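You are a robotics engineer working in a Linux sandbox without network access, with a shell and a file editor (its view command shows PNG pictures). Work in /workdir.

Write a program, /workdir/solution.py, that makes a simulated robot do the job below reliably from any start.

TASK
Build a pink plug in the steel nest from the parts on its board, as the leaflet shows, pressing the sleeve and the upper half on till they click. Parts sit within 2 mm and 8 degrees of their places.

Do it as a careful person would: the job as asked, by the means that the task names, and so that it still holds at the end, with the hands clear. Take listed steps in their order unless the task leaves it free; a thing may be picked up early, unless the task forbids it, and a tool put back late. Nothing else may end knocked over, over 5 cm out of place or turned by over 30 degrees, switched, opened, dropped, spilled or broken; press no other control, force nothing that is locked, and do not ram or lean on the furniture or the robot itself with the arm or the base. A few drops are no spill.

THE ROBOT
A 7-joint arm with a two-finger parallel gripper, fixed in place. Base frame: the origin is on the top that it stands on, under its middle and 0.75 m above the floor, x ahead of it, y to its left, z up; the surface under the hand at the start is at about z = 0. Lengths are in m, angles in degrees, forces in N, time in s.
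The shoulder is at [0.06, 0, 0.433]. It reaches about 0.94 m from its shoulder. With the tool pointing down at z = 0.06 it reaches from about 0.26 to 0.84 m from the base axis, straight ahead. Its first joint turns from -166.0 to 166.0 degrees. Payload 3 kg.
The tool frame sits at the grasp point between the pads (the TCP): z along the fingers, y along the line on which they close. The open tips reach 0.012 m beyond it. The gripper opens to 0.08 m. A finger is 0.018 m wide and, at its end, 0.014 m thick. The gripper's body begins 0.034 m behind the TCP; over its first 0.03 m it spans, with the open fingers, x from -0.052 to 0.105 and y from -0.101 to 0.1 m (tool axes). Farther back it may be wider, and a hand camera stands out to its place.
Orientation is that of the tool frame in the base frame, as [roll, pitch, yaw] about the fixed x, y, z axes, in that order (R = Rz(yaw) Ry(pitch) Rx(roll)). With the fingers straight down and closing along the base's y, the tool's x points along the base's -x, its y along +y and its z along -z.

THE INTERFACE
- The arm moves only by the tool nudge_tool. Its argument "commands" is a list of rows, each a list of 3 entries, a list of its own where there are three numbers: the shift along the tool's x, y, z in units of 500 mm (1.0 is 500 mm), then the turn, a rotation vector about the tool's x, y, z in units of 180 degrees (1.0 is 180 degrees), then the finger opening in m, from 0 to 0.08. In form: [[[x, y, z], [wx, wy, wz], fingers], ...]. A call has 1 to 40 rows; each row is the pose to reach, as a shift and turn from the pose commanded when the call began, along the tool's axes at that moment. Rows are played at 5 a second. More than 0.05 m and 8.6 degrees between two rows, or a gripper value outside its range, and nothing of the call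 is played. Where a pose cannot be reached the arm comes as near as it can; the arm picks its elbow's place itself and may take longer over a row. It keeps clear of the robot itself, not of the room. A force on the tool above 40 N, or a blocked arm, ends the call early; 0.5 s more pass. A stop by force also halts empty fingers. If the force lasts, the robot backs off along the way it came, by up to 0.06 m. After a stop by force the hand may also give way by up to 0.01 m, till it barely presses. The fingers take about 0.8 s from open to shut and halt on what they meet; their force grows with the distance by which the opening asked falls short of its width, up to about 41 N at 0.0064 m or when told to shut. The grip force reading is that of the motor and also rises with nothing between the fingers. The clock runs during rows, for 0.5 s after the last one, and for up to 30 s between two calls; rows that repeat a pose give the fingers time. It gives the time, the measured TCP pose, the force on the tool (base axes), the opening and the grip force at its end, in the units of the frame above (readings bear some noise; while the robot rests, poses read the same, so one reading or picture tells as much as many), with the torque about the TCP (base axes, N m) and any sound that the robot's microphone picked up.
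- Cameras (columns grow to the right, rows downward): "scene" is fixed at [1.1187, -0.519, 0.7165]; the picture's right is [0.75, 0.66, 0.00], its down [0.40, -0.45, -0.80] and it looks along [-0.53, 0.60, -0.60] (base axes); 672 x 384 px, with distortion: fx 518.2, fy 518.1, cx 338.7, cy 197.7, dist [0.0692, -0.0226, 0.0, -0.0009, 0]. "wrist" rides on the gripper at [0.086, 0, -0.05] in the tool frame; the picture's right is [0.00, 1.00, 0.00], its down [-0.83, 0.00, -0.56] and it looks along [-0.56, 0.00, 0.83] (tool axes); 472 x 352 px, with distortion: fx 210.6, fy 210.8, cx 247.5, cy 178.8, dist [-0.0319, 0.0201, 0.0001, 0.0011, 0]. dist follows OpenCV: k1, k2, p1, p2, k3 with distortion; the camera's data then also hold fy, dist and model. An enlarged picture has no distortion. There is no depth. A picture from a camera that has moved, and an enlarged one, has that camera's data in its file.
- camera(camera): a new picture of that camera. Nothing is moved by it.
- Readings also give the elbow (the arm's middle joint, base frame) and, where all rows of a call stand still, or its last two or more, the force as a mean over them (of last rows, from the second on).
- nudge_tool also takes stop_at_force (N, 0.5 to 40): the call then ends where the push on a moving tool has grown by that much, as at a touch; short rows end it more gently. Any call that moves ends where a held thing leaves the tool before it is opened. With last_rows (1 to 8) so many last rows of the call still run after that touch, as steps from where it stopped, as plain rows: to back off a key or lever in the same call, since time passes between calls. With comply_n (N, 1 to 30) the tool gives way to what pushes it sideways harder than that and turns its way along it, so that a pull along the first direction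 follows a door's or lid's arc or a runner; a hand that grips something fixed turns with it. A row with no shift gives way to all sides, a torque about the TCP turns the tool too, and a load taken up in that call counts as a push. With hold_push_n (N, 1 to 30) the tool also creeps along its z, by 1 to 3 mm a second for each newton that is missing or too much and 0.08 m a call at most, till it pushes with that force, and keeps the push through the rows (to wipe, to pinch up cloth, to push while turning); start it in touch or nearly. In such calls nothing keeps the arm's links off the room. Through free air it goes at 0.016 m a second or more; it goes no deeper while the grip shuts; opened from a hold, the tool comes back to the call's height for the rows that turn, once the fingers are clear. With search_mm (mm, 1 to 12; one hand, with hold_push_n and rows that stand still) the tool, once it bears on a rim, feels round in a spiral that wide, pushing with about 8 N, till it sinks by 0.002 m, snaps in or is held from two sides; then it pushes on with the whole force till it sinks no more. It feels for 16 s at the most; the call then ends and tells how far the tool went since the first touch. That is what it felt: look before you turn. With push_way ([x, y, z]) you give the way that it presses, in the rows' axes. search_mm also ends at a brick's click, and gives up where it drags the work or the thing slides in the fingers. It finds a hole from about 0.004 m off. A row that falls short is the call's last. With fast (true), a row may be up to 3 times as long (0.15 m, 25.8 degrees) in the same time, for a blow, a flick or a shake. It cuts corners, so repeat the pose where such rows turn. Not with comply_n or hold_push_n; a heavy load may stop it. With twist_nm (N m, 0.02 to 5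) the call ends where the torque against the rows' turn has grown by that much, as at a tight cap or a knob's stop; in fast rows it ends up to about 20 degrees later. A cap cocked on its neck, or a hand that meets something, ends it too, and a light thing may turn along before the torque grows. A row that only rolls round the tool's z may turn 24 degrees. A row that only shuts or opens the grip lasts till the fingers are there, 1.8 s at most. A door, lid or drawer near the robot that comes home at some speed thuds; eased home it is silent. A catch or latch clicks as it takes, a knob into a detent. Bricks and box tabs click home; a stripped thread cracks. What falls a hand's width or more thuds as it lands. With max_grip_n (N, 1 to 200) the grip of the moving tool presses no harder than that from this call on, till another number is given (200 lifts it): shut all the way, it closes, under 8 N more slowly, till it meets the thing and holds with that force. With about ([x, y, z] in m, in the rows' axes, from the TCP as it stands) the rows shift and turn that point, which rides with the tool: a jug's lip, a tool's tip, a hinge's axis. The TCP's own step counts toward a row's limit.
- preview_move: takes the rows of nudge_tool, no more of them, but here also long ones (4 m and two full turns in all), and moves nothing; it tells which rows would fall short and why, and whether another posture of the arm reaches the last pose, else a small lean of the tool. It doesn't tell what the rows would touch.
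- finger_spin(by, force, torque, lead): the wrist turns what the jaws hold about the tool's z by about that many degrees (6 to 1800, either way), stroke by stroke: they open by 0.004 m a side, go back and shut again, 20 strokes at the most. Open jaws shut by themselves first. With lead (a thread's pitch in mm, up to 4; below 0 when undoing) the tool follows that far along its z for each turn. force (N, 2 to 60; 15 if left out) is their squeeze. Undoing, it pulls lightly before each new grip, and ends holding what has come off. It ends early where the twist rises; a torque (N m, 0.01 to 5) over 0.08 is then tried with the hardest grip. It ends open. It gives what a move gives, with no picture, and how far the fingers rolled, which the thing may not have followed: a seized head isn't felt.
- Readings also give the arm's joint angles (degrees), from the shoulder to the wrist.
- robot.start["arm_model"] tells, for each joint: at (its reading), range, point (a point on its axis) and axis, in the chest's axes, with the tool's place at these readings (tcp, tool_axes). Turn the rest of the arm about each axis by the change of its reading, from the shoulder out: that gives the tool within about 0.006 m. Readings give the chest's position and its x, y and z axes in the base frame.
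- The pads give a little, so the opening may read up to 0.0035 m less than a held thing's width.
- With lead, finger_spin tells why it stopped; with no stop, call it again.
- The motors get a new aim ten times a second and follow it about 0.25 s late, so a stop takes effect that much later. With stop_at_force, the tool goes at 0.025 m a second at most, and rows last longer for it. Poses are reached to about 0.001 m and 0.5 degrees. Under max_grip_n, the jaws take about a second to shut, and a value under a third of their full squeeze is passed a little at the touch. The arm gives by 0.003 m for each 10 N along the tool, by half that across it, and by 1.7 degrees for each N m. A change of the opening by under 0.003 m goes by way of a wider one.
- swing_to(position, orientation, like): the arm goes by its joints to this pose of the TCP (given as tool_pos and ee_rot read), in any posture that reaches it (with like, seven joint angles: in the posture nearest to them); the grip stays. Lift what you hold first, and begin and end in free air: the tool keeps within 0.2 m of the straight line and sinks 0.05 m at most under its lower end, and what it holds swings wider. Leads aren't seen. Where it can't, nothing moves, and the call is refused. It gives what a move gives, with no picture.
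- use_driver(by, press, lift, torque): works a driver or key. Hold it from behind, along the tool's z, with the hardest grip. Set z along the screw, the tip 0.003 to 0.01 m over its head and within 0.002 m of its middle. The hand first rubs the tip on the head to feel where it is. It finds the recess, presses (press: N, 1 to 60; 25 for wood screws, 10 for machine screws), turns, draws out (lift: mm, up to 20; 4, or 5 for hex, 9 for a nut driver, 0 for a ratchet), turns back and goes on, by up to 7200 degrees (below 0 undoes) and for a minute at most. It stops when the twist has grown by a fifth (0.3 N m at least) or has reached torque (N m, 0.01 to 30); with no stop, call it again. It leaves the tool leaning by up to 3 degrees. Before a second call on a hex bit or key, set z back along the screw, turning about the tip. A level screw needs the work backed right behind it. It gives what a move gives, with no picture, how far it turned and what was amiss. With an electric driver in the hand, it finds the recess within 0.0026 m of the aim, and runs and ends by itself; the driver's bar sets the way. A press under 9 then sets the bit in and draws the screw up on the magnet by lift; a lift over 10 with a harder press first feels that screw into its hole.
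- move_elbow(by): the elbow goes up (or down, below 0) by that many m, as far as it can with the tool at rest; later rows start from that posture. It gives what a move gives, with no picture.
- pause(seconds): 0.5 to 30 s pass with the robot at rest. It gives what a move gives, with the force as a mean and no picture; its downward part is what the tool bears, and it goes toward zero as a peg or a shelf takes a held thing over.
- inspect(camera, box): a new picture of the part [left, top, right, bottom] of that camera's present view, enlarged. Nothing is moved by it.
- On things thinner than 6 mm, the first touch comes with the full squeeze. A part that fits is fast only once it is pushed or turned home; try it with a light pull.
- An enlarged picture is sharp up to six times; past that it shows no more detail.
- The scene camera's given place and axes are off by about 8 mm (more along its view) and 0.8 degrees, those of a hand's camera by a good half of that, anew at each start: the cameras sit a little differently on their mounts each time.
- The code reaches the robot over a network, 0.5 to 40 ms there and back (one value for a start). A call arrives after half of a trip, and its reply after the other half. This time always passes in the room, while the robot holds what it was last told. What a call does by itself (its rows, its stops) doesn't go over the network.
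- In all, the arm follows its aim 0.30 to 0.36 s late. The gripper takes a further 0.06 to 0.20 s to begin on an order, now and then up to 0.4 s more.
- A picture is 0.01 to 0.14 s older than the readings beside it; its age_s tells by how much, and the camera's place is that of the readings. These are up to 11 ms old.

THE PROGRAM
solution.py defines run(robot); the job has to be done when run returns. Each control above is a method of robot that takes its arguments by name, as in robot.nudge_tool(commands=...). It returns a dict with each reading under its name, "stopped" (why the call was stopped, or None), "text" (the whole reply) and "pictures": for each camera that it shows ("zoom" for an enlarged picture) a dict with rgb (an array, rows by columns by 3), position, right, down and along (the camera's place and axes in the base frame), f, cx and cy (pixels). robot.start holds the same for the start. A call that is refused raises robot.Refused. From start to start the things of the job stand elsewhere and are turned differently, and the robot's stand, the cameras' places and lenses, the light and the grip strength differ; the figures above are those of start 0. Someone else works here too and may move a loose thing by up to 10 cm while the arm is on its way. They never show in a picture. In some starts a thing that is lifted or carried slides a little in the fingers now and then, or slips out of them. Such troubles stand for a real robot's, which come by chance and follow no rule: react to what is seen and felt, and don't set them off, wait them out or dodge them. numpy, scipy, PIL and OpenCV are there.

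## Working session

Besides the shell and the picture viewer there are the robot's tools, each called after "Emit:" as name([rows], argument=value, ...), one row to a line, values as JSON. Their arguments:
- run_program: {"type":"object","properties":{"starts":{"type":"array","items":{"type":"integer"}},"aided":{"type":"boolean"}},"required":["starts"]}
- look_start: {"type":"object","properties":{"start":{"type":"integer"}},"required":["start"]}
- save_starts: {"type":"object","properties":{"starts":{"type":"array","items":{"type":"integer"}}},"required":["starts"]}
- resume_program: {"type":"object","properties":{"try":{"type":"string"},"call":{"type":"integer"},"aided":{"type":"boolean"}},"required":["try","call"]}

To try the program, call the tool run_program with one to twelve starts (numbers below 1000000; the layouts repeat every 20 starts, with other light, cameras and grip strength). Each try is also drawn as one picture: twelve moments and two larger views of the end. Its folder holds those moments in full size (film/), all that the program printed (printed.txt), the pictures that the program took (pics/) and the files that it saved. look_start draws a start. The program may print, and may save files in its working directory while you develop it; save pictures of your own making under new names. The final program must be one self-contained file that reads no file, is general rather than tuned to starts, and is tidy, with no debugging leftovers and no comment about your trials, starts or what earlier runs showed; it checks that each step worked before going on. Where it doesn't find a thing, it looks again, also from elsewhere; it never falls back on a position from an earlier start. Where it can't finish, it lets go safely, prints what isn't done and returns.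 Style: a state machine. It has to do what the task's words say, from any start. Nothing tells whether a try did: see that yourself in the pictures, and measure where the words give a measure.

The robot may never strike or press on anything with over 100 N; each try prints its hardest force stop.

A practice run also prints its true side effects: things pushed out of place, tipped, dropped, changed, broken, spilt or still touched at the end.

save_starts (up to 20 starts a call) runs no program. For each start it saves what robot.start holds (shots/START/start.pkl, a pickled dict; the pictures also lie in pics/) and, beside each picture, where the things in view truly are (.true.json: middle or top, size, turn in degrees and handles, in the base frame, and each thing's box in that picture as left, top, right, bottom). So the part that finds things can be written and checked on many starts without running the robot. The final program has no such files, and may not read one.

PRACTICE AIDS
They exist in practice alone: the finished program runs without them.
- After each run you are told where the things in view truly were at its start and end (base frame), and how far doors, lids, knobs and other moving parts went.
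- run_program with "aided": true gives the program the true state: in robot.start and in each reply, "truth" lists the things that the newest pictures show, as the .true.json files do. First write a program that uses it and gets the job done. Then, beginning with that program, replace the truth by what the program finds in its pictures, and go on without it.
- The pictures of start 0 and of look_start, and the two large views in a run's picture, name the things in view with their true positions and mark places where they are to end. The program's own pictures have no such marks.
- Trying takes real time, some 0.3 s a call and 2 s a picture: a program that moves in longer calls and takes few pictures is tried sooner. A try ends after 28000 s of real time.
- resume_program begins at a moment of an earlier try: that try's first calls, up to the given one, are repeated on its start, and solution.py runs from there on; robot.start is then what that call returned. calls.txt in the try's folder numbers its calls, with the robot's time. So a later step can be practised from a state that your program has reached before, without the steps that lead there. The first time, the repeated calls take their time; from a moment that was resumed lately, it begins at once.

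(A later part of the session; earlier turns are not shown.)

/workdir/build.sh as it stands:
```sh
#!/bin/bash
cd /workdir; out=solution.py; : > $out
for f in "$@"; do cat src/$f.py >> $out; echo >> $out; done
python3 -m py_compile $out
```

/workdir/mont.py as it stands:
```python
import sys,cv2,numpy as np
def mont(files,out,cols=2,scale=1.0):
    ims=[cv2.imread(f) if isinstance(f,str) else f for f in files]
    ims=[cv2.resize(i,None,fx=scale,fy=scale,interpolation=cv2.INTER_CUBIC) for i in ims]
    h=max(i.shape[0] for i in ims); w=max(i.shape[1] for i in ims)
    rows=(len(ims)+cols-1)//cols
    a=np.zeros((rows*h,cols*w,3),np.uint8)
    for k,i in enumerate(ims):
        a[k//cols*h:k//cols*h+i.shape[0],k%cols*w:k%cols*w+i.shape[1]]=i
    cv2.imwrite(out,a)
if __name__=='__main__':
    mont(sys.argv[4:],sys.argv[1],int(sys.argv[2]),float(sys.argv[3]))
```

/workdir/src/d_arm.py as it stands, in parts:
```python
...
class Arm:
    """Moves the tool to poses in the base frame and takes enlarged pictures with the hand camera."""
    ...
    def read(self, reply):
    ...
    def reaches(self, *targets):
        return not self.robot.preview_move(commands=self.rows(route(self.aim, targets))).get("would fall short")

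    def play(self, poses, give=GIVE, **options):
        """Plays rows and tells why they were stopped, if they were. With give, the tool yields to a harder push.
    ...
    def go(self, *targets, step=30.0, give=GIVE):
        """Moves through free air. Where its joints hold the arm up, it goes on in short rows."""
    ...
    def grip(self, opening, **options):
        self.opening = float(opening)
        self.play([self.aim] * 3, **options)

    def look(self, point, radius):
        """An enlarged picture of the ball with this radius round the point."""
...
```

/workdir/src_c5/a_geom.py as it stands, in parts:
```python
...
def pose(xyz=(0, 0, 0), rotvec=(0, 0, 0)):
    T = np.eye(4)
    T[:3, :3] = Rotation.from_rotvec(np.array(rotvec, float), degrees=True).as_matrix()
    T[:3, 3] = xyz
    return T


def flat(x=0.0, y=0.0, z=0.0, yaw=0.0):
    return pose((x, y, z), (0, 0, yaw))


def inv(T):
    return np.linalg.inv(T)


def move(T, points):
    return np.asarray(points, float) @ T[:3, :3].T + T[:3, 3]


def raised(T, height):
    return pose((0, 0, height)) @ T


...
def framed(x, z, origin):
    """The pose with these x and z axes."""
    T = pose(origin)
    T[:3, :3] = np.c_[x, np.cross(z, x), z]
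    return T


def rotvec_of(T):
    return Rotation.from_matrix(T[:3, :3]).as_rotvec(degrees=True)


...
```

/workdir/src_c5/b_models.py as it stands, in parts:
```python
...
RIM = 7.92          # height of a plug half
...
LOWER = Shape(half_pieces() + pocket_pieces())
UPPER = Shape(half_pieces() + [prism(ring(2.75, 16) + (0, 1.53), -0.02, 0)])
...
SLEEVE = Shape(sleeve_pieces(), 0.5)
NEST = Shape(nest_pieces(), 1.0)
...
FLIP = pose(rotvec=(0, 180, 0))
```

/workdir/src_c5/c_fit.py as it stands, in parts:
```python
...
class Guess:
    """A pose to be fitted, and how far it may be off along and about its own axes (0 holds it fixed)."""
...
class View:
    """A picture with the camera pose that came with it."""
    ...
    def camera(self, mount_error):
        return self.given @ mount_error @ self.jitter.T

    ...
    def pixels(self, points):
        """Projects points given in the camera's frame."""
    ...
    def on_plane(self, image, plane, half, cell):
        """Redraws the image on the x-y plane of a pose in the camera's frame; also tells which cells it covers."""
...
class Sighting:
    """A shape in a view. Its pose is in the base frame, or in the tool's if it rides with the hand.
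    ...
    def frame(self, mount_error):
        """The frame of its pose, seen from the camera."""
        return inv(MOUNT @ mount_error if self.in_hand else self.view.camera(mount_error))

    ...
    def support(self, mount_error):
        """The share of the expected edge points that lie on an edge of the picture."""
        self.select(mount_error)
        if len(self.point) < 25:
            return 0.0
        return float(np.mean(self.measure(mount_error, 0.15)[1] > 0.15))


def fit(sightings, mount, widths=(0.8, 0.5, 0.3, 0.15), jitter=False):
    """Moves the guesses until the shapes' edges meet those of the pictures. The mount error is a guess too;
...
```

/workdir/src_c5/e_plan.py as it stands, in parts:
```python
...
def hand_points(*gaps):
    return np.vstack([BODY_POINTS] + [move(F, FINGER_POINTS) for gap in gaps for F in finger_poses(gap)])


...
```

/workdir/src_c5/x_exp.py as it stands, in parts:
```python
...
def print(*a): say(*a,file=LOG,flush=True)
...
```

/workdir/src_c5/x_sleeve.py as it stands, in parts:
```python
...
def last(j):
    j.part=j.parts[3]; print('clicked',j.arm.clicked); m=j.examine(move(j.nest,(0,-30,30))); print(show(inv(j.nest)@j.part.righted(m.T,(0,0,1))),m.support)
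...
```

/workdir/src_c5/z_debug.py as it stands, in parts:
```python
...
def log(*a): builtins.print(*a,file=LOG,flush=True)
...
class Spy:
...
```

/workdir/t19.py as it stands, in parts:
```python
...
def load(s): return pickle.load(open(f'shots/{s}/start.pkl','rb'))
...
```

View /workdir/v.png

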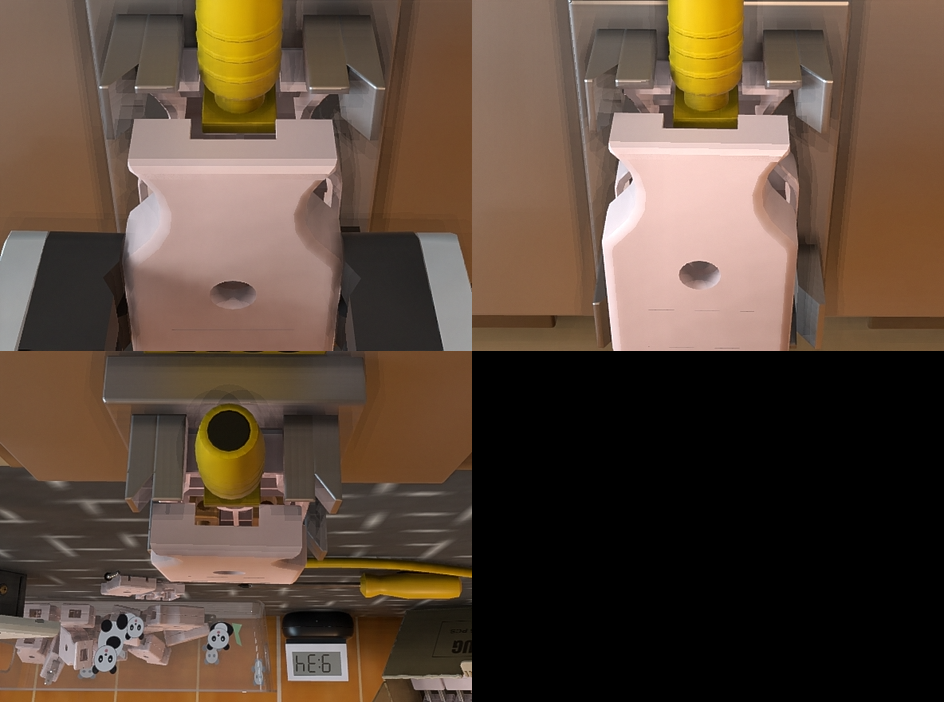

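```bash
cd /workdir && head -c 900 shots/87/pics/*scene*.true.json | tr -d ' \n' | head -c 700; echo; cat > src/x_stuck.py <<'E'
def run(robot):
    r=Spy(robot)
    robot.start['pictures']=r.camera(camera='wrist')['pictures']
    a=Arm(r); a.mount.T=pose((1.63,-2.91,-3.77),(-0.16,0.22,-0.24))
    nest=pose((460.81,69.47,9.17),(-0.05,-0.06,-0.04))
    a.opening=0.0
    k=[0]; out=[]
    def shot(p,rad):
        v=a.look(move(nest,p),rad); k[0]+=1
        cv2.imwrite(f's{k[0]}.png',(v.rgb[:,:,::-1]*255).astype(np.uint8))
        out.append(((v.rgb*255).astype(np.uint8),inv(nest)@v.camera(a.M),v.focal,v.centre)); pickle.dump(out,open('v.pkl','wb'))
    a.grip(34); a.go(raised(a.aim,30)); a.opening=80.0
    for yaw in (90,135,180,45,-90):
        for lean in (36,28,20,0):
            T=nest@flat(0,0,36,yaw)@pose((0,0,0),(0,-lean,0))@pose((0,0,22))@FLIP
            low=move(inv(nest)@T,hand_points(80))[:,2].min()
            T=raised(T,max(0,8-low))
            if a.reaches(raised(a.aim,25),raised(T,25),T): break
        log(yaw,lean,low)
        try:
            a.go(raised(a.aim,25)); a.go(raised(T,25)); a.go(T)
            shot((0,0,33),27)
        except Trouble as e: log(e)
E
./build.sh a_geom b_models c_fit d_arm e_plan f_job z_debug x_stuck
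```

```text
{"time_s":0.0,"things":[{"name":"lowerplughalf","centre":[0.345,0.044,0.023],"size":[0.028,0.043,0.008],"yaw":0.0,"tilt":0,"foot_top_z":[0.019,0.027],"box":[317,167,334,176]},{"name":"terminalpin","centre":[0.556,0.036,0.024],"size":[0.006,0.029,0.01],"yaw":0.0,"tilt":0,"foot_top_z":[0.019,0.029],"box":[344,206,354,212]},{"name":"terminalpin","centre":[0.598,0.036,0.024],"size":[0.006,0.029,0.01],"yaw":0.0,"tilt":0,"foot_top_z":[0.019,0.029],"box":[349,214,361,220]},{"name":"cordsleeve","centre":[0.575,0.105,0.024],"size":[0.01,0.023,0.01],"yaw":0.0,"tilt":0,"foot_top_z":[0.019,0.029],"box":[371,203,380,209]},{"name":"upperplughalf","centre":[0.345,0.109,0.023],"size":[0.028,0.043,0.008],"ya
```

Emit:
resume_program(try="033_start87", call=191)

```text
start 87: the program ran to its end; ended at 270 s after 42 calls; force stops 0; side effects: none; picture: runs/035_start87/film.png
truly, at the start (base frame, m): lower plug half middle [0.345, 0.044, 0.023], turned 0.0 degrees; terminal pin middle [0.556, 0.036, 0.024], turned 0.0 degrees; terminal pin middle [0.598, 0.036, 0.024], turned 0.0 degrees; cord sleeve middle [0.575, 0.105, 0.024], turned 0.0 degrees; upper plug half middle [0.345, 0.109, 0.023], turned 0.0 degrees; steel plug nest middle [0.46, 0.07, 0.027], turned 0.0 degrees; plug work board middle [0.46, 0.07, 0.011], turned 0.0 degrees
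truly, at the end (base frame, m): lower plug half middle [0.461, 0.069, 0.035], turned 0.0 degrees; terminal pin middle [0.467, 0.091, 0.038], turned -2.0 degrees; terminal pin middle [0.455, 0.092, 0.038], turned -1.0 degrees; cord sleeve middle [0.461, 0.04, 0.039], turned 0.0 degrees; upper plug half middle [0.461, 0.07, 0.047], turned 0.0 degrees; steel plug nest middle [0.46, 0.07, 0.027], turned 0.0 degrees; plug work board middle [0.46, 0.07, 0.011], turned 0.0 degrees; stripped lead end middle [0.454, 0.357, 0.003], turned 15.0 degrees; plug pin middle [0.484, 0.386, 0.002], turned -122.0 degrees; yellow screwdriver middle [0.395, 0.404, 0.008], turned 4.0 degrees; socket box middle [0.642, 0.4, 0.019], turned 28.0 degrees; plug cover middle [0.544, 0.449, 0.004], turned 150.0 degrees; plug leaflet middle [0.847, 0.197, 0.133], turned 0.0 degrees; pink plug body middle [0.522, 0.472, 0.004], turned -22.0 degrees
```

```bash
cd /workdir && cat runs/035_start87/log.txt | cut -c1-150; python3 mont.py v.png 2 1.5 runs/035_start87/s*.png
```

```text
90 36 19.587500194287372
135 36 19.587500194287372
180 36 19.587500194287372
45 36 19.587500194287372
      SHORT call 21 row 18 (row 18: joint 6 at its end (1 is at the shoulder); short by 0.001 m and 3.0 degrees) [0.4509, 0.061, 0.0877] [-53.8, 53.9,
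      SHORT call 22 row 1 (row 1: joint 6 at its end (1 is at the shoulder); short by 0.0 m and 3.0 degrees) [0.4509, 0.0609, 0.0898] [-53.8, 53.5, 39
      SHORT call 23 row 1 (row 1: joint 6 at its end (1 is at the shoulder); short by 0.002 m and 3.0 degrees) [0.4509, 0.061, 0.0898] [-53.8, 53.6, 3
      SHORT call 24 row 1 (row 1: joint 6 at its end (1 is at the shoulder); short by 0.002 m and 3.0 degrees) [0.4508, 0.061, 0.0898] [-55.4, 54.7, 4
      SHORT call 26 row 1 (row 1: joint 6 at its end (1 is at the shoulder); short by 0.019 m and 0.0 degrees) [0.4512, 0.0609, 0.0848] [-57.4, 57.2, 
      SHORT call 27 row 1 (row 1: joint 6 at its end (1 is at the shoulder); short by 0.005 m and 1.0 degrees) [0.4515, 0.0607, 0.086] [-57.5, 57.0, 4
      SHORT call 28 row 1 (row 1: joint 6 at its end (1 is at the shoulder); short by 0.006 m and 1.0 degrees) [0.4514, 0.0608, 0.0869] [-58.8, 57.9, 
      SHORT call 29 row 1 (row 1: joint 6 at its end (1 is at the shoulder); short by 0.008 m and 1.0 degrees) [0.4514, 0.0607, 0.0869] [-58.8, 57.9, 
      SHORT call 30 row 1 (row 1: joint 6 at its end (1 is at the shoulder); short by 0.005 m and 1.0 degrees) [0.4512, 0.0607, 0.0851] [-58.7, 58.3, 
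      SHORT call 31 row 1 (row 1: joint 6 at its end (1 is at the shoulder); short by 0.004 m and 1.0 degrees) [0.4515, 0.0604, 0.0839] [-58.6, 58.5, 
the arm fell short
      preview row 2, 3, 4 (row 2: joint 6 at its end (1 is at the shoulder); short by 0.016 m and 67.0 degrees; another post
      preview row 2, 3, 4 (row 2: joint 6 at its end (1 is at the shoulder); short by 0.014 m and 67.0 degrees; another post
      preview row 2, 3, 4 (row 2: joint 6 at its end (1 is at the shoulder); short by 0.013 m and 67.0 degrees; another post
      preview row 2, 3, 4 (row 2: joint 6 at its end (1 is at the shoulder); short by 0.01 m and 66.0 degrees; another postu
-90 0 45.75
      SHORT call 37 row 1 (row 1: joint 6 at its end (1 is at the shoulder); short by 0.001 m and 6.0 degrees) [0.451, 0.0607, 0.1089] [-60.1, 53.9, 4
      SHORT call 38 row 1 (row 1: joint 6 at its end (1 is at the shoulder); short by 0.001 m and 7.0 degrees) [0.451, 0.0606, 0.1089] [-60.1, 53.9, 4
      SHORT call 39 row 1 (row 1: joint 6 at its end (1 is at the shoulder); short by 0.001 m and 7.0 degrees) [0.451, 0.0606, 0.1089] [-60.1, 53.9, 4
      SHORT call 40 row 1 (row 1: joint 6 at its end (1 is at the shoulder); short by 0.001 m and 6.0 degrees) [0.4519, 0.0601, 0.1086] [-57.9, 52.1, 
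      SHORT call 41 row 1 (row 1: joint 6 at its end (1 is at the shoulder); short by 0.001 m and 6.0 degrees) [0.4517, 0.0601, 0.1086] [-57.8, 52.2, 
      SHORT call 42 row 1 (row 1: joint 6 at its end (1 is at the shoulder); short by 0.001 m and 6.0 degrees) [0.4527, 0.0599, 0.1086] [-57.8, 52.1, 
the arm fell short
```

View /workdir/v.png

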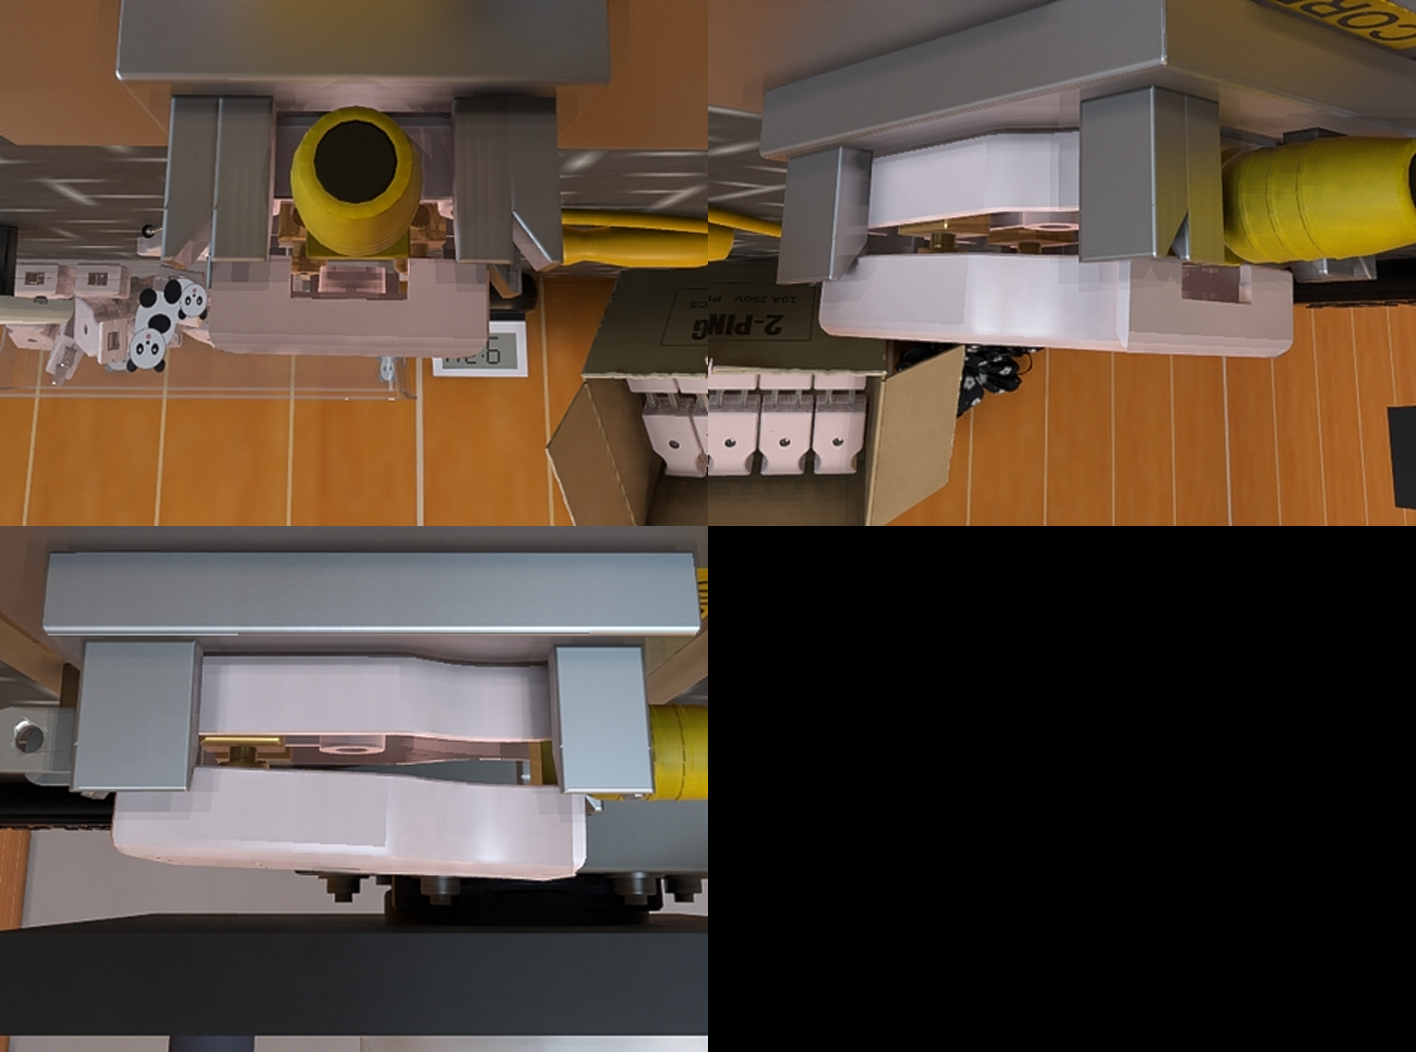

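```bash
cd /workdir && cat > t20.py <<'E'
import pickle
exec(open('src/a_geom.py').read()); exec(open('src/b_models.py').read()); exec(open('src/c_fit.py').read())
np.set_printoptions(suppress=True,linewidth=200)
def show(T): return np.round(np.r_[T[:3,3],rotvec_of(T)],2)
V=[]
for rgb,C,f,c in pickle.load(open('runs/035_start87/v.pkl','rb')):
    V.append(View(dict(rgb=rgb,f=f[0],fy=f[1],cx=c[0],cy=c[1],right=C[:3,0],down=C[:3,1],along=C[:3,2],position=C[:3,3]/1000)))
M=Guess(np.eye(4))
L=flat(0.4,-1.07,21.75)
G={'nest':(NEST,Guess(np.eye(4))),'low':(LOWER,Guess(L,(1,1,.1,.1,.1,1))),'slv':(SLEEVE,Guess(L@flat(0,-28.8,RIM),(1,1,.5,2,3,2))),'up':(UPPER,Guess(L@pose((0,0.3,2*RIM+4),(-2,0,0))@FLIP,(1,1,1,3,3,2)))}
for it in range(3):
    S=[Sighting(v,s,g,hiders=[(s2,g2.T) for s2,g2 in G.values() if s2 is not s]) for v in V for s,g in G.values()]
    fit(S,M,(0.8,0.5,0.3,0.15) if it==0 else (0.3,0.15),jitter=True)
for k,(s,g) in G.items(): print(k,show(g.T),show(inv(G['low'][1].T)@g.T@(FLIP if k=='up' else np.eye(4))))
print([round(s.support(M.T),2) for s in S])
print('flange in upper',move(inv(G['up'][1].T)@G['slv'][1].T,SLEEVE.pieces[2]).round(2))
ims=[]
for v in V:
    im=cv2.resize((v.rgb[:,:,::-1]*255).astype(np.uint8),None,fx=2,fy=2,interpolation=cv2.INTER_CUBIC)
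    for s in S:
        if s.view is v and s.shape in (UPPER,SLEEVE):
            for p in v.pixels(move(s.frame(M.T)@s.guess.T,s.point)): cv2.circle(im,tuple(((p+0.5)*32-8).astype(int)),16,(0,255,0) if s.shape is UPPER else (255,0,0),-1,cv2.LINE_AA,4)
    ims.append(im)
cv2.imwrite('v.png',np.hstack([ims[0][100:550,250:700],ims[2][200:520,500:944].repeat(1,0) if 0 else ims[2][100:550,494:944]]))
E
python3 t20.py
```

```text
nest [0. 0. 0. 0. 0. 0.] [ -0.38   1.38 -21.81  -0.02  -0.02  -0.54]
low [ 0.4  -1.38 21.81  0.02  0.02  0.54] [ 0.  0.  0.  0. -0.  0.]
slv [  0.48 -30.39  29.85  -0.07   0.11   0.11] [ -0.2  -29.     8.05  -0.09   0.08  -0.43]
up [   1.34    0.21   41.48   -0.57 -179.09    3.87] [ 0.94  1.59 19.67 -2.49  0.85 -0.91]
[0.71, 0.66, 0.82, 0.8, 0.88, 0.73, 0.91, 0.73, 0.72, 0.77, 1.0, 0.67]
flange in upper [[  4.93 -20.13  17.03]
 [  5.05 -20.51   8.17]
 [  4.95 -18.44  16.95]
 [  5.06 -18.81   8.1 ]
 [ -3.93 -20.06  16.91]
 [ -3.81 -20.44   8.05]
 [ -3.91 -18.36  16.84]
 [ -3.79 -18.74   7.98]]
```

View /workdir/v.png

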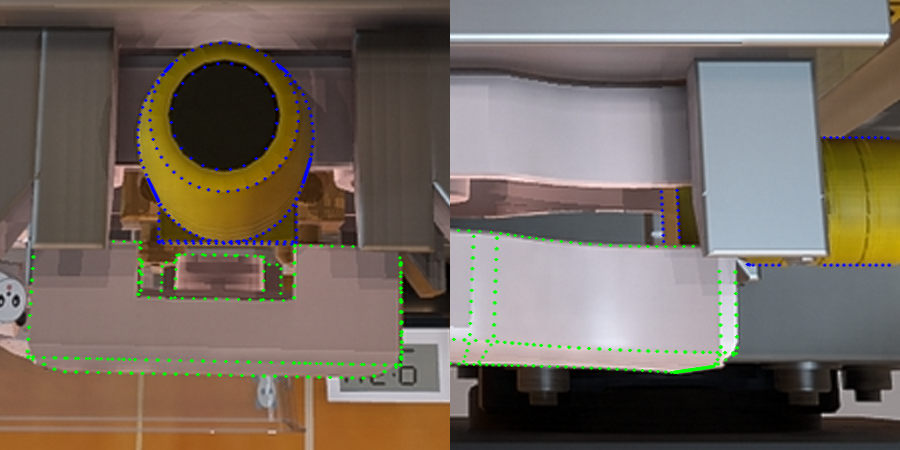

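```bash
cd /workdir && cat > src/x_stuck.py <<'E'
MODE='search'
def run(robot):
    r=Spy(robot)
    robot.start['pictures']=r.camera(camera='wrist')['pictures']
    a=Arm(r); a.opening=0.0
    T0=a.T
    def say(n): print(n,(a.T-T0)[:3,3].round(2),a.force,a.clicked,a.gap,r.last['text'][-330:] if MODE=='search' else '')
    if MODE=='search':
        a.play([a.aim]*3,give=0,hold_push_n=8,search_mm=3); say('search')
    else:
        for rad in (0.8,1.6,2.2):
            a.play([pose(rad*min(1,k/4,(24-k)/4)*np.r_[np.cos(k*np.pi/6),np.sin(k*np.pi/6),0])@a.aim for k in range(1,25)],give=4,hold_push_n=4); say(rad)
            if a.clicked: break
E
./build.sh a_geom b_models c_fit d_arm e_plan f_job z_debug x_stuck
```

```text
(no output)
```

Emit:
resume_program(try="033_start87", call=191)

```text
start 87: the program ran to its end; ended at 238 s after 2 calls; force stops 0; side effects: pk upper is still touched; picture: runs/036_start87/film.png
truly, at the start (base frame, m): lower plug half middle [0.345, 0.044, 0.023], turned 0.0 degrees; terminal pin middle [0.556, 0.036, 0.024], turned 0.0 degrees; terminal pin middle [0.598, 0.036, 0.024], turned 0.0 degrees; cord sleeve middle [0.575, 0.105, 0.024], turned 0.0 degrees; upper plug half middle [0.345, 0.109, 0.023], turned 0.0 degrees; steel plug nest middle [0.46, 0.07, 0.027], turned 0.0 degrees; plug work board middle [0.46, 0.07, 0.011], turned 0.0 degrees
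truly, at the end (base frame, m): lower plug half middle [0.46, 0.069, 0.035], turned -1.0 degrees; cord sleeve middle [0.46, 0.04, 0.04], turned -1.0 degrees; upper plug half middle [0.46, 0.069, 0.043], turned 0.0 degrees; steel plug nest middle [0.46, 0.07, 0.027], turned 0.0 degrees; plug work board middle [0.46, 0.07, 0.011], turned 0.0 degrees; stripped lead end middle [0.454, 0.357, 0.003], turned 15.0 degrees; plug pin middle [0.484, 0.386, 0.002], turned -122.0 degrees; socket box middle [0.642, 0.4, 0.019], turned 28.0 degrees; plug leaflet middle [0.847, 0.197, 0.133], turned 0.0 degrees
search [-1.6 -0.9 -4.1] [-0.65 -0.42  7.12] True 27.2 t the tool's z of: [250.0, -190.0]
the tool went since the first touch: [-0.0015, -0.0008, -0.0038]
chest position: [-0.0001, 0.0001, 0.4332]
chest axes: [[1.0, 0.0, 0.0], [0.0, 1.0, 0.0], [0.0, 0.0, 1.0]]
heard: snap
stopped in row 3: it sank and bears again, or is held from two sides; the commanded pose is now the measured one
```

Emit:
resume_program(try="033_start132", call=286)

```text
start 132: the program ran to its end; ended at 338 s after 2 calls; force stops 0; side effects: pk upper is still touched; picture: runs/037_start132/film.png
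truly, at the start (base frame, m): lower plug half middle [0.213, 0.275, 0.023], turned 45.0 degrees; terminal pin middle [0.368, 0.418, 0.024], turned 45.0 degrees; terminal pin middle [0.398, 0.448, 0.024], turned 45.0 degrees; cord sleeve middle [0.333, 0.48, 0.024], turned 45.0 degrees; upper plug half middle [0.167, 0.321, 0.023], turned 45.0 degrees; steel plug nest middle [0.276, 0.375, 0.027], turned 45.0 degrees; plug work board middle [0.276, 0.375, 0.011], turned 45.0 degrees; plug leaflet middle [0.568, 0.651, 0.133], turned 52.0 degrees
truly, at the end (base frame, m): lower plug half middle [0.277, 0.373, 0.035], turned 45.0 degrees; terminal pin middle [0.266, 0.393, 0.038], turned 45.0 degrees; terminal pin middle [0.257, 0.384, 0.038], turned 45.0 degrees; cord sleeve middle [0.298, 0.353, 0.039], turned 44.0 degrees; upper plug half middle [0.277, 0.373, 0.043], turned 45.0 degrees; steel plug nest middle [0.276, 0.375, 0.027], turned 45.0 degrees; plug work board middle [0.276, 0.375, 0.011], turned 45.0 degrees; stripped lead end middle [0.069, 0.573, 0.003], turned 60.0 degrees; white wire root middle [0.069, 0.585, 0.003], turned to -0.0 degrees (shut -90.0, open 90.0); red wire middle [0.073, 0.596, 0.003], turned to -0.0 degrees (shut -90.0, open 90.0); white wire middle [0.063, 0.596, 0.003], turned to -0.0 degrees (shut -90.0, open 90.0); plug pin middle [0.07, 0.615, 0.002], turned -77.0 degrees; plug pin middle [0.051, 0.611, 0.002], turned 126.0 degrees; yellow screwdriver middle [-0.006, 0.565, 0.008], turned 49.0 degrees; case screw middle [0.097, 0.676, 0.002], turned -175.0 degrees; socket box middle [0.171, 0.737, 0.019], turned 73.0 degrees
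truly, parts that move: white wire root turns from -90 (shut) to 90 (open) degrees: -0 at the start, -0 to -0 on the way, -0 at the end; red wire turns from -90 (shut) to 90 (open) degrees: -0 at the start, -0 to -0 on the way, -0 at the end; white wire turns from -90 (shut) to 90 (open) degrees: -0 at the start, -0 to -0 on the way, -0 at the end
search [ 0.4 -1.4 -4.4] [-0.21 -0.04  6.52] True 27.2 ut the tool's z of: [240.0, -190.0]
the tool went since the first touch: [0.0004, -0.0014, -0.0036]
chest position: [-0.0002, 0.0001, 0.4332]
chest axes: [[1.0, 0.0, 0.0], [0.0, 1.0, 0.0], [0.0, 0.0, 1.0]]
heard: snap
stopped in row 3: it sank and bears again, or is held from two sides; the commanded pose is now the measured one
```

```bash
cd /workdir && awk '/^approach \[upper/{f=1} f' runs/033_start68/log.txt | grep -vE "SHORT|preview|wiggle|call [0-9]+ [0-9.]+ F|settle" | cut -c1-175 | awk '/before/{if(!p)print; p=1; next} {p=0; print}' | head -120
```

```text
approach [upper half] call 154 t 183.9 cpu 12
    grasp 0.5 axis [1. 0. 0.] 27.3 direct True open 37.3 [-115.     42.4    23.76   -0.     -0.     90.  ]
    see 55 up [-115.14   37.64   18.25   -0.09  179.98    0.16] 0.75
grasp [upper half] call 157 t 188.9 cpu 12
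    grasp 0.5 axis [1. 0. 0.] 27.3 direct True open 37.3 [-115.14   41.63   24.09    0.07   -0.09   90.06]
    see 56 up [-115.25   37.84   18.21    0.08 -179.98   -0.3 ] 0.71
carry [upper half] call 170 t 207.2 cpu 12
    held 57 [ 0.04 -0.02  0.31 -0.84 -0.47  0.03] 0.68 bite 1.93 gap 27.2 vs seat 
    see 58 nest [ 0.2  -0.26  0.21 -0.02  0.01 -0.04] 0.9
align [upper half] call 174 t 209.8 cpu 13
    held 59 [ 0.07 -0.08 -0.   -0.07  0.09 -0.12] 0.68 bite 1.96 gap 27.2 vs seat [-0.08 -0.19 -8.07 -0.21  0.19 -0.23]
    see 60 nest [-0.01 -0.22  0.11 -0.02  0.01  0.11] 0.92
    held 61 [-0.01  0.01  0.01 -0.01 -0.03  0.02] 0.67 bite 1.94 gap 27.2 vs seat [-0.21 -0.33 -8.28  0.18  0.17  0.32]
    see 62 nest [-0.1  -0.1   0.13 -0.02  0.01  0.  ] 0.93
    held 63 [-0.01  0.01  0.    0.01 -0.02 -0.03] 0.67 bite 1.93 gap 27.2 vs seat [-0.16 -0.14 -8.29 -0.11 -0.03 -0.26]
    see 64 nest [ 0.05 -0.07  0.16 -0.02  0.01 -0.01] 0.94
OFFSET 0.8 [-1.02 -0.11 -8.21 -0.11 -0.03 -0.22]
insert [upper half] call 198 t 240.8 cpu 14
    before [-1.32 -0.23 -4.32 -0.01 -0.03 -0.22] [-0.2   0.14  2.58]
!! upper half, insert: it does not go in
recover [upper half] call 203 t 256.5 cpu 14
carry [upper half] call 205 t 259.4 cpu 14
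    held 65 [ 0.06 -0.11 -0.13  0.15 -0.21  0.07] 0.68 bite 2.0 gap 27.2 vs seat 
    see 66 nest [ 0.15 -0.51  0.    0.03 -0.01 -0.03] 0.86
align [upper half] call 209 t 261.1 cpu 14
    held 67 [-0.05  0.1   0.09 -0.05  0.19 -0.06] 0.7 bite 1.96 gap 27.2 vs seat [ 0.33 -0.12 -6.93  0.06 -0.05 -0.27]
    see 68 nest [ 0.25 -0.32 -0.03  0.03 -0.01 -0.06] 0.92
    held 69 [ 0.   -0.    0.03 -0.05 -0.    0.02] 0.69 bite 1.93 gap 27.2 vs seat [-0.22 -0.29 -7.66 -0.01 -0.03  0.19]
    see 70 nest [ 0.29 -0.28 -0.01  0.03 -0.01 -0.04] 0.93
    held 71 [-0.02  0.21 -0.29  1.27  0.13  0.05] 0.74 bite 2.17 gap 27.2 vs seat [ 0.08  0.5  -9.06  1.24  0.09 -0.23]
    see 72 nest [ 0.37 -0.05  0.14  0.03 -0.01 -0.1 ] 0.95
    held 73 [ 0.03 -0.21  0.25 -1.27 -0.08 -0.1 ] 0.68 bite 1.98 gap 27.2 vs seat [ 0.46 -0.76 -7.87 -1.21  0.13 -0.34]
    see 74 nest [ 0.26 -0.28  0.18  0.03 -0.01  0.  ] 0.92
    held 75 [-0.03  0.04  0.05 -0.01  0.05  0.02] 0.68 bite 1.95 gap 27.2 vs seat [-0.42  0.74 -8.43  0.35  0.1  -0.25]
    see 76 nest [ 0.34 -0.16  0.21  0.03 -0.01 -0.03] 0.93
insert [upper half] call 237 t 295.3 cpu 16
    before [-0.5  -0.43 -4.02 -0.01 -0.04  0.25] [-0.73 -0.01  2.45]
!! upper half, insert: it does not go in
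recover [upper half] call 242 t 311.0 cpu 16
set_down [upper half] call 244 t 313.7 cpu 16
    let go at [-114.46   38.33   18.41   -0.08 -179.95   -0.23] vs seat [115.32  40.58  19.38  -0.11   0.06   0.25] [0.7 0.8 0. ] False
search [upper half] call 252 t 326.1 cpu 17
    see 77 nest [ 0.72 -0.2  -0.05  0.02  0.01  0.05] 0.77
    examine [-112.   38.    6.] -> [-113.73   38.93   18.3    -0.61 -173.97   -0.34] tilt 6 539 0.62
    examine [-104.   47.    6.] -> [-114.27   38.9    17.58   -0.21 -179.83    0.21] tilt 0 719 0.73
review [upper half] call 276 t 373.9 cpu 63
    see 78 nest [ 0.19  0.02  0.01 -0.09 -0.04 -0.03] 0.86
    see 79 low [ 0.85 -1.83 21.78 -0.11 -0.08  0.06] 0.74
    see 80 low [ 0.91 -1.84 21.65 -0.05 -0.04  0.16] 0.73
    see 81 pin [ 6.96 20.57 23.65 -0.04 -0.03  0.14] 0.93
    see 82 low [ 0.98 -1.9  21.79 -0.08 -0.07  0.14] 0.67
    see 83 pin [-5.42 20.04 23.82 -0.07 -0.07 -0.16] 0.86
    see 84 low [ 0.81 -2.01 21.76 -0.07 -0.02  0.07] 0.75
    see 85 slv [  0.8  -31.09  29.81  -0.02  -0.01  -0.83] 0.95
grasp [upper half] call 288 t 400.4 cpu 65
    grasp 0.5 axis [1. 0. 0.] 27.3 direct True open 37.3 [-114.24   42.91   23.41    0.03    0.24   89.86]
    see 86 up [-114.47   38.7    18.14   -0.14 -179.79    0.06] 0.82
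carry [upper half] call 298 t 419.0 cpu 65
    held 87 [-0.01 -0.13  0.3  -1.09 -0.11  0.06] 0.68 bite 2.28 gap 27.3 vs seat 
    see 88 nest [ 0.36 -0.3  -0.12 -0.02  0.02 -0.02] 0.91
align [upper half] call 302 t 421.5 cpu 66
    held 89 [ 0.06 -0.06 -0.   -0.02 -0.03 -0.13] 0.66 bite 2.28 gap 27.3 vs seat [-0.19 -0.25 -9.02  0.04  0.36 -0.28]
    see 90 nest [ 0.33 -0.15 -0.   -0.02  0.02 -0.1 ] 0.91
    held 91 [ 0.05 -0.2   1.45  0.48  0.2   0.17] 0.71 bite 0.84 gap 27.2 vs seat [ 0.52 -0.54 -6.45  0.65  0.08  0.33]
    see 92 nest [ 0.3  -0.27  0.02 -0.02  0.02 -0.01] 0.96
    held 93 [-0.03 -0.09  0.36 -1.43  0.05 -0.23] 0.74 bite 0.58 gap 27.2 vs seat [-0.14  0.07 -7.82 -1.24  0.01 -0.31]
    see 94 nest [ 0.37 -0.11  0.05 -0.02  0.02 -0.04] 0.91
    held 95 [ 0.02  0.04  0.07 -0.05 -0.    0.  ] 0.74 bite 0.52 gap 27.2 vs seat [-0.09  0.04 -8.07 -0.33  0.26  0.17]
    see 96 nest [ 0.3  -0.03  0.15 -0.02  0.02 -0.04] 0.91
insert [upper half] call 314 t 433.7 cpu 67
    before [-0.19  0.18 -3.04 -0.31  0.34  0.23] [-0.1 -0.2  2.1]
!! upper half, insert: it does not go in
recover [upper half] call 318 t 449.3 cpu 67
carry [upper half] call 320 t 452.0 cpu 67
    held 97 [-0.01 -0.02 -0.03  0.02  0.02  0.03] 0.72 bite 0.54 gap 27.2 vs seat 
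    see 98 nest [ 0.63 -0.1  -0.17  0.03 -0.   -0.08] 0.88
align [upper half] call 324 t 453.7 cpu 68
    held 99 [ 0.01  0.08  0.07 -0.07 -0.09  0.01] 0.74 bite 0.48 gap 27.2 vs seat [ 0.31  0.59 -7.99 -0.23 -0.21  0.16]
    see 100 nest [ 0.81  0.12 -0.03  0.03 -0.   -0.09] 0.91
    held 101 [-0.01 -0.03 -0.   -0.02 -0.03 -0.02] 0.71 bite 0.47 gap 27.2 vs seat [ 0.43  0.07 -7.58  0.1   0.34  0.04]
    see 102 nest [ 0.59  0.11  0.05  0.03 -0.   -0.02] 0.91
insert [upper half] call 332 t 462.7 cpu 68
    before [-0.49 -0.35 -4.03  0.25  0.36  0.18] [-0.41 -0.02  2.56]
!! upper half, insert: it does not go in
recover [upper half] call 337 t 479.0 cpu 68
set_down [upper half] call 339 t 481.7 cpu 68
    let go at [-115.24   38.78   18.37    0.15  179.82   -0.08] vs seat [116.47  40.71  19.2    0.05  -0.14   0.16] [ 0.1 -0.3  0.4] False
search [upper half] call 347 t 494.9 cpu 69
    see 103 nest [ 1.19 -0.16 -0.09  0.01 -0.02 -0.09] 0.75
    examine [-113.   39.    6.] -> [-114.62   39.4    18.43   -0.53 -173.84   -0.67] tilt 6 563 0.62
    examine [-104.   48.    6.] -> [-115.     39.42   17.62   -0.32 -179.69   -0.15] tilt 0 747 0.74
review [upper half] call 371 t 543.5 cpu 116
    see 104 nest [ 0.85 -0.09 -0.14  0.09 -0.03  0.2 ] 0.86
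    see 105 low [ 0.6  -1.84 21.69  0.05 -0.08 -0.01] 0.73
    see 106 low [ 0.36 -1.69 21.73 -0.11 -0.03 -0.22] 0.76
    see 107 pin [ 6.65 20.42 23.72 -0.1  -0.06 -1.19] 0.7
    see 108 low [ 0.35 -1.88 21.8  -0.1  -0.03 -0.14] 0.67
    see 109 pin [-6.47 20.5  23.76 -0.13 -0.04 -2.83] 0.73
    see 110 low [ 0.69 -1.57 21.8  -0.09 -0.07 -0.17] 0.78
    see 111 slv [  0.52 -30.66  29.87  -0.05  -0.07  -1.24] 0.94
grasp [upper half] call 383 t 569.2 cpu 117
    grasp 0.5 axis [1. 0. 0.] 27.3 direct True open 37.3 [-114.96   43.41   23.47    0.32    0.17   89.8 ]
    see 112 up [-115.2    38.65   18.05   -0.34 -179.87   -1.43] 0.78
carry [upper half] call 393 t 587.8 cpu 118
    held 113 [ 0.08  0.9   0.22 -0.06  0.03 -0.02] 0.67 bite 2.83 gap 27.2 vs seat 
    see 114 nest [ 0.78 -0.23  0.07 -0.02  0.01 -0.04] 0.91
align [upper half] call 397 t 590.4 cpu 118
    held 115 [0.   0.07 1.38 0.49 0.03 0.11] 0.72 bite 1.41 gap 27.3 vs seat [-0.02  0.17 -7.23  0.46  0.06  0.22]
    see 116 nest [ 0.68 -0.14  0.1  -0.02  0.01 -0.05] 0.91
    held 117 [-0.01 -0.09  0.42 -1.38 -0.12 -0.18] 0.7 bite 1.11 gap 27.3 vs seat [-0.02 -0.01 -7.19 -1.41 -0.19 -0.48]
    see 118 nest [ 0.85 -0.07  0.16 -0.02  0.01 -0.07] 0.94
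    held 119 [ 0.01  0.12  0.1  -0.08 -0.07  0.04] 0.68 bite 1.04 gap 27.3 vs seat [ 0.05  0.18 -7.96 -0.04  0.15  0.06]
    see 120 nest [ 0.79 -0.17  0.18 -0.02  0.01 -0.02] 0.91
insert [upper half] call 405 t 598.0 cpu 119
    before [-0.08  0.46 -2.4  -0.1   0.13  0.14] [-0.33 -0.34  2.69]
!! upper half, insert: it does not go in
recover [upper half] call 410 t 614.8 cpu 119
carry [upper half] call 412 t 617.7 cpu 119
    held 121 [-0.01  0.01 -0.   -0.11  0.03  0.02] 0.69 bite 1.04 gap 27.3 vs seat 
    see 122 nest [ 0.87 -0.19  0.03  0.02  0.   -0.06] 0.88
```

```bash
cd /workdir && d=runs/033_start68; python3 mont.py v.png 2 1.0 $d/o087* $d/o089* $d/o091* $d/o093*
```

```text
(no output)
```

View /workdir/v.png

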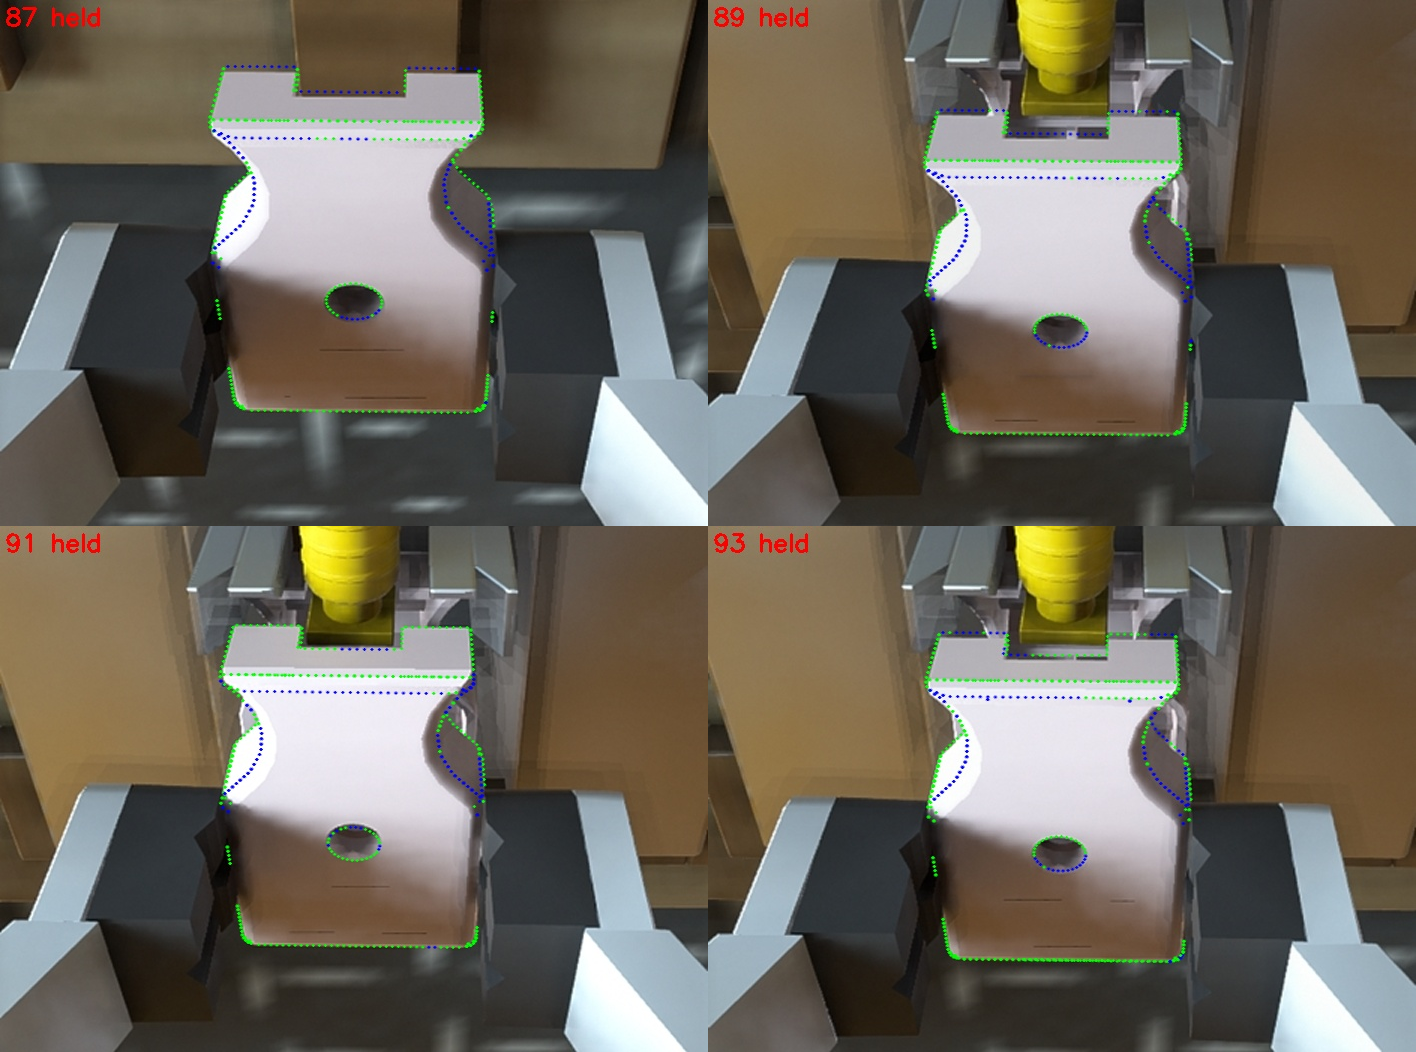

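```bash
cd /workdir && cat >> t20.py <<'E'
U=G['up'][1].T
def ortho(v,plane,half=70,cell=0.06):
    im,_=v.on_plane(v.rgb,inv(v.camera(M.T))@plane,half,cell)
    im=cv2.resize((im[:,:,::-1]**0.8*255).astype(np.uint8),None,fx=3,fy=3,interpolation=cv2.INTER_CUBIC)
    for k in range(-4,5):
        p=int((half+k/cell+0.5)*3)
        for q in range(-4,5): cv2.circle(im,(p,int((half+q/cell+0.5)*3)),1 if k or q else 3,(0,0,255),-1)
    return im
ims=[ortho(V[0],U@framed((1,0,0),(0,-1,0),(s*11.62,-21.35,0))) for s in (1,-1)]
ims+=[ortho(V[0],U@framed((1,0,0),(0,-1,0),(4.93,-21.35,4.55)))]
ims2=[ortho(V[2],U@framed((0,1,0),(1,0,0),(-11.62,-21.35,0))),ortho(V[2],U@framed((0,1,0),(1,0,0),(-13.66,20,0))),ortho(V[2],U@framed((0,1,0),(1,0,0),(-13.66,-3.2,4)))]
cv2.imwrite('v.png',np.vstack([np.hstack(ims),np.hstack(ims2)]))
E
python3 t20.py >/dev/null
```

```text
(no output)
```

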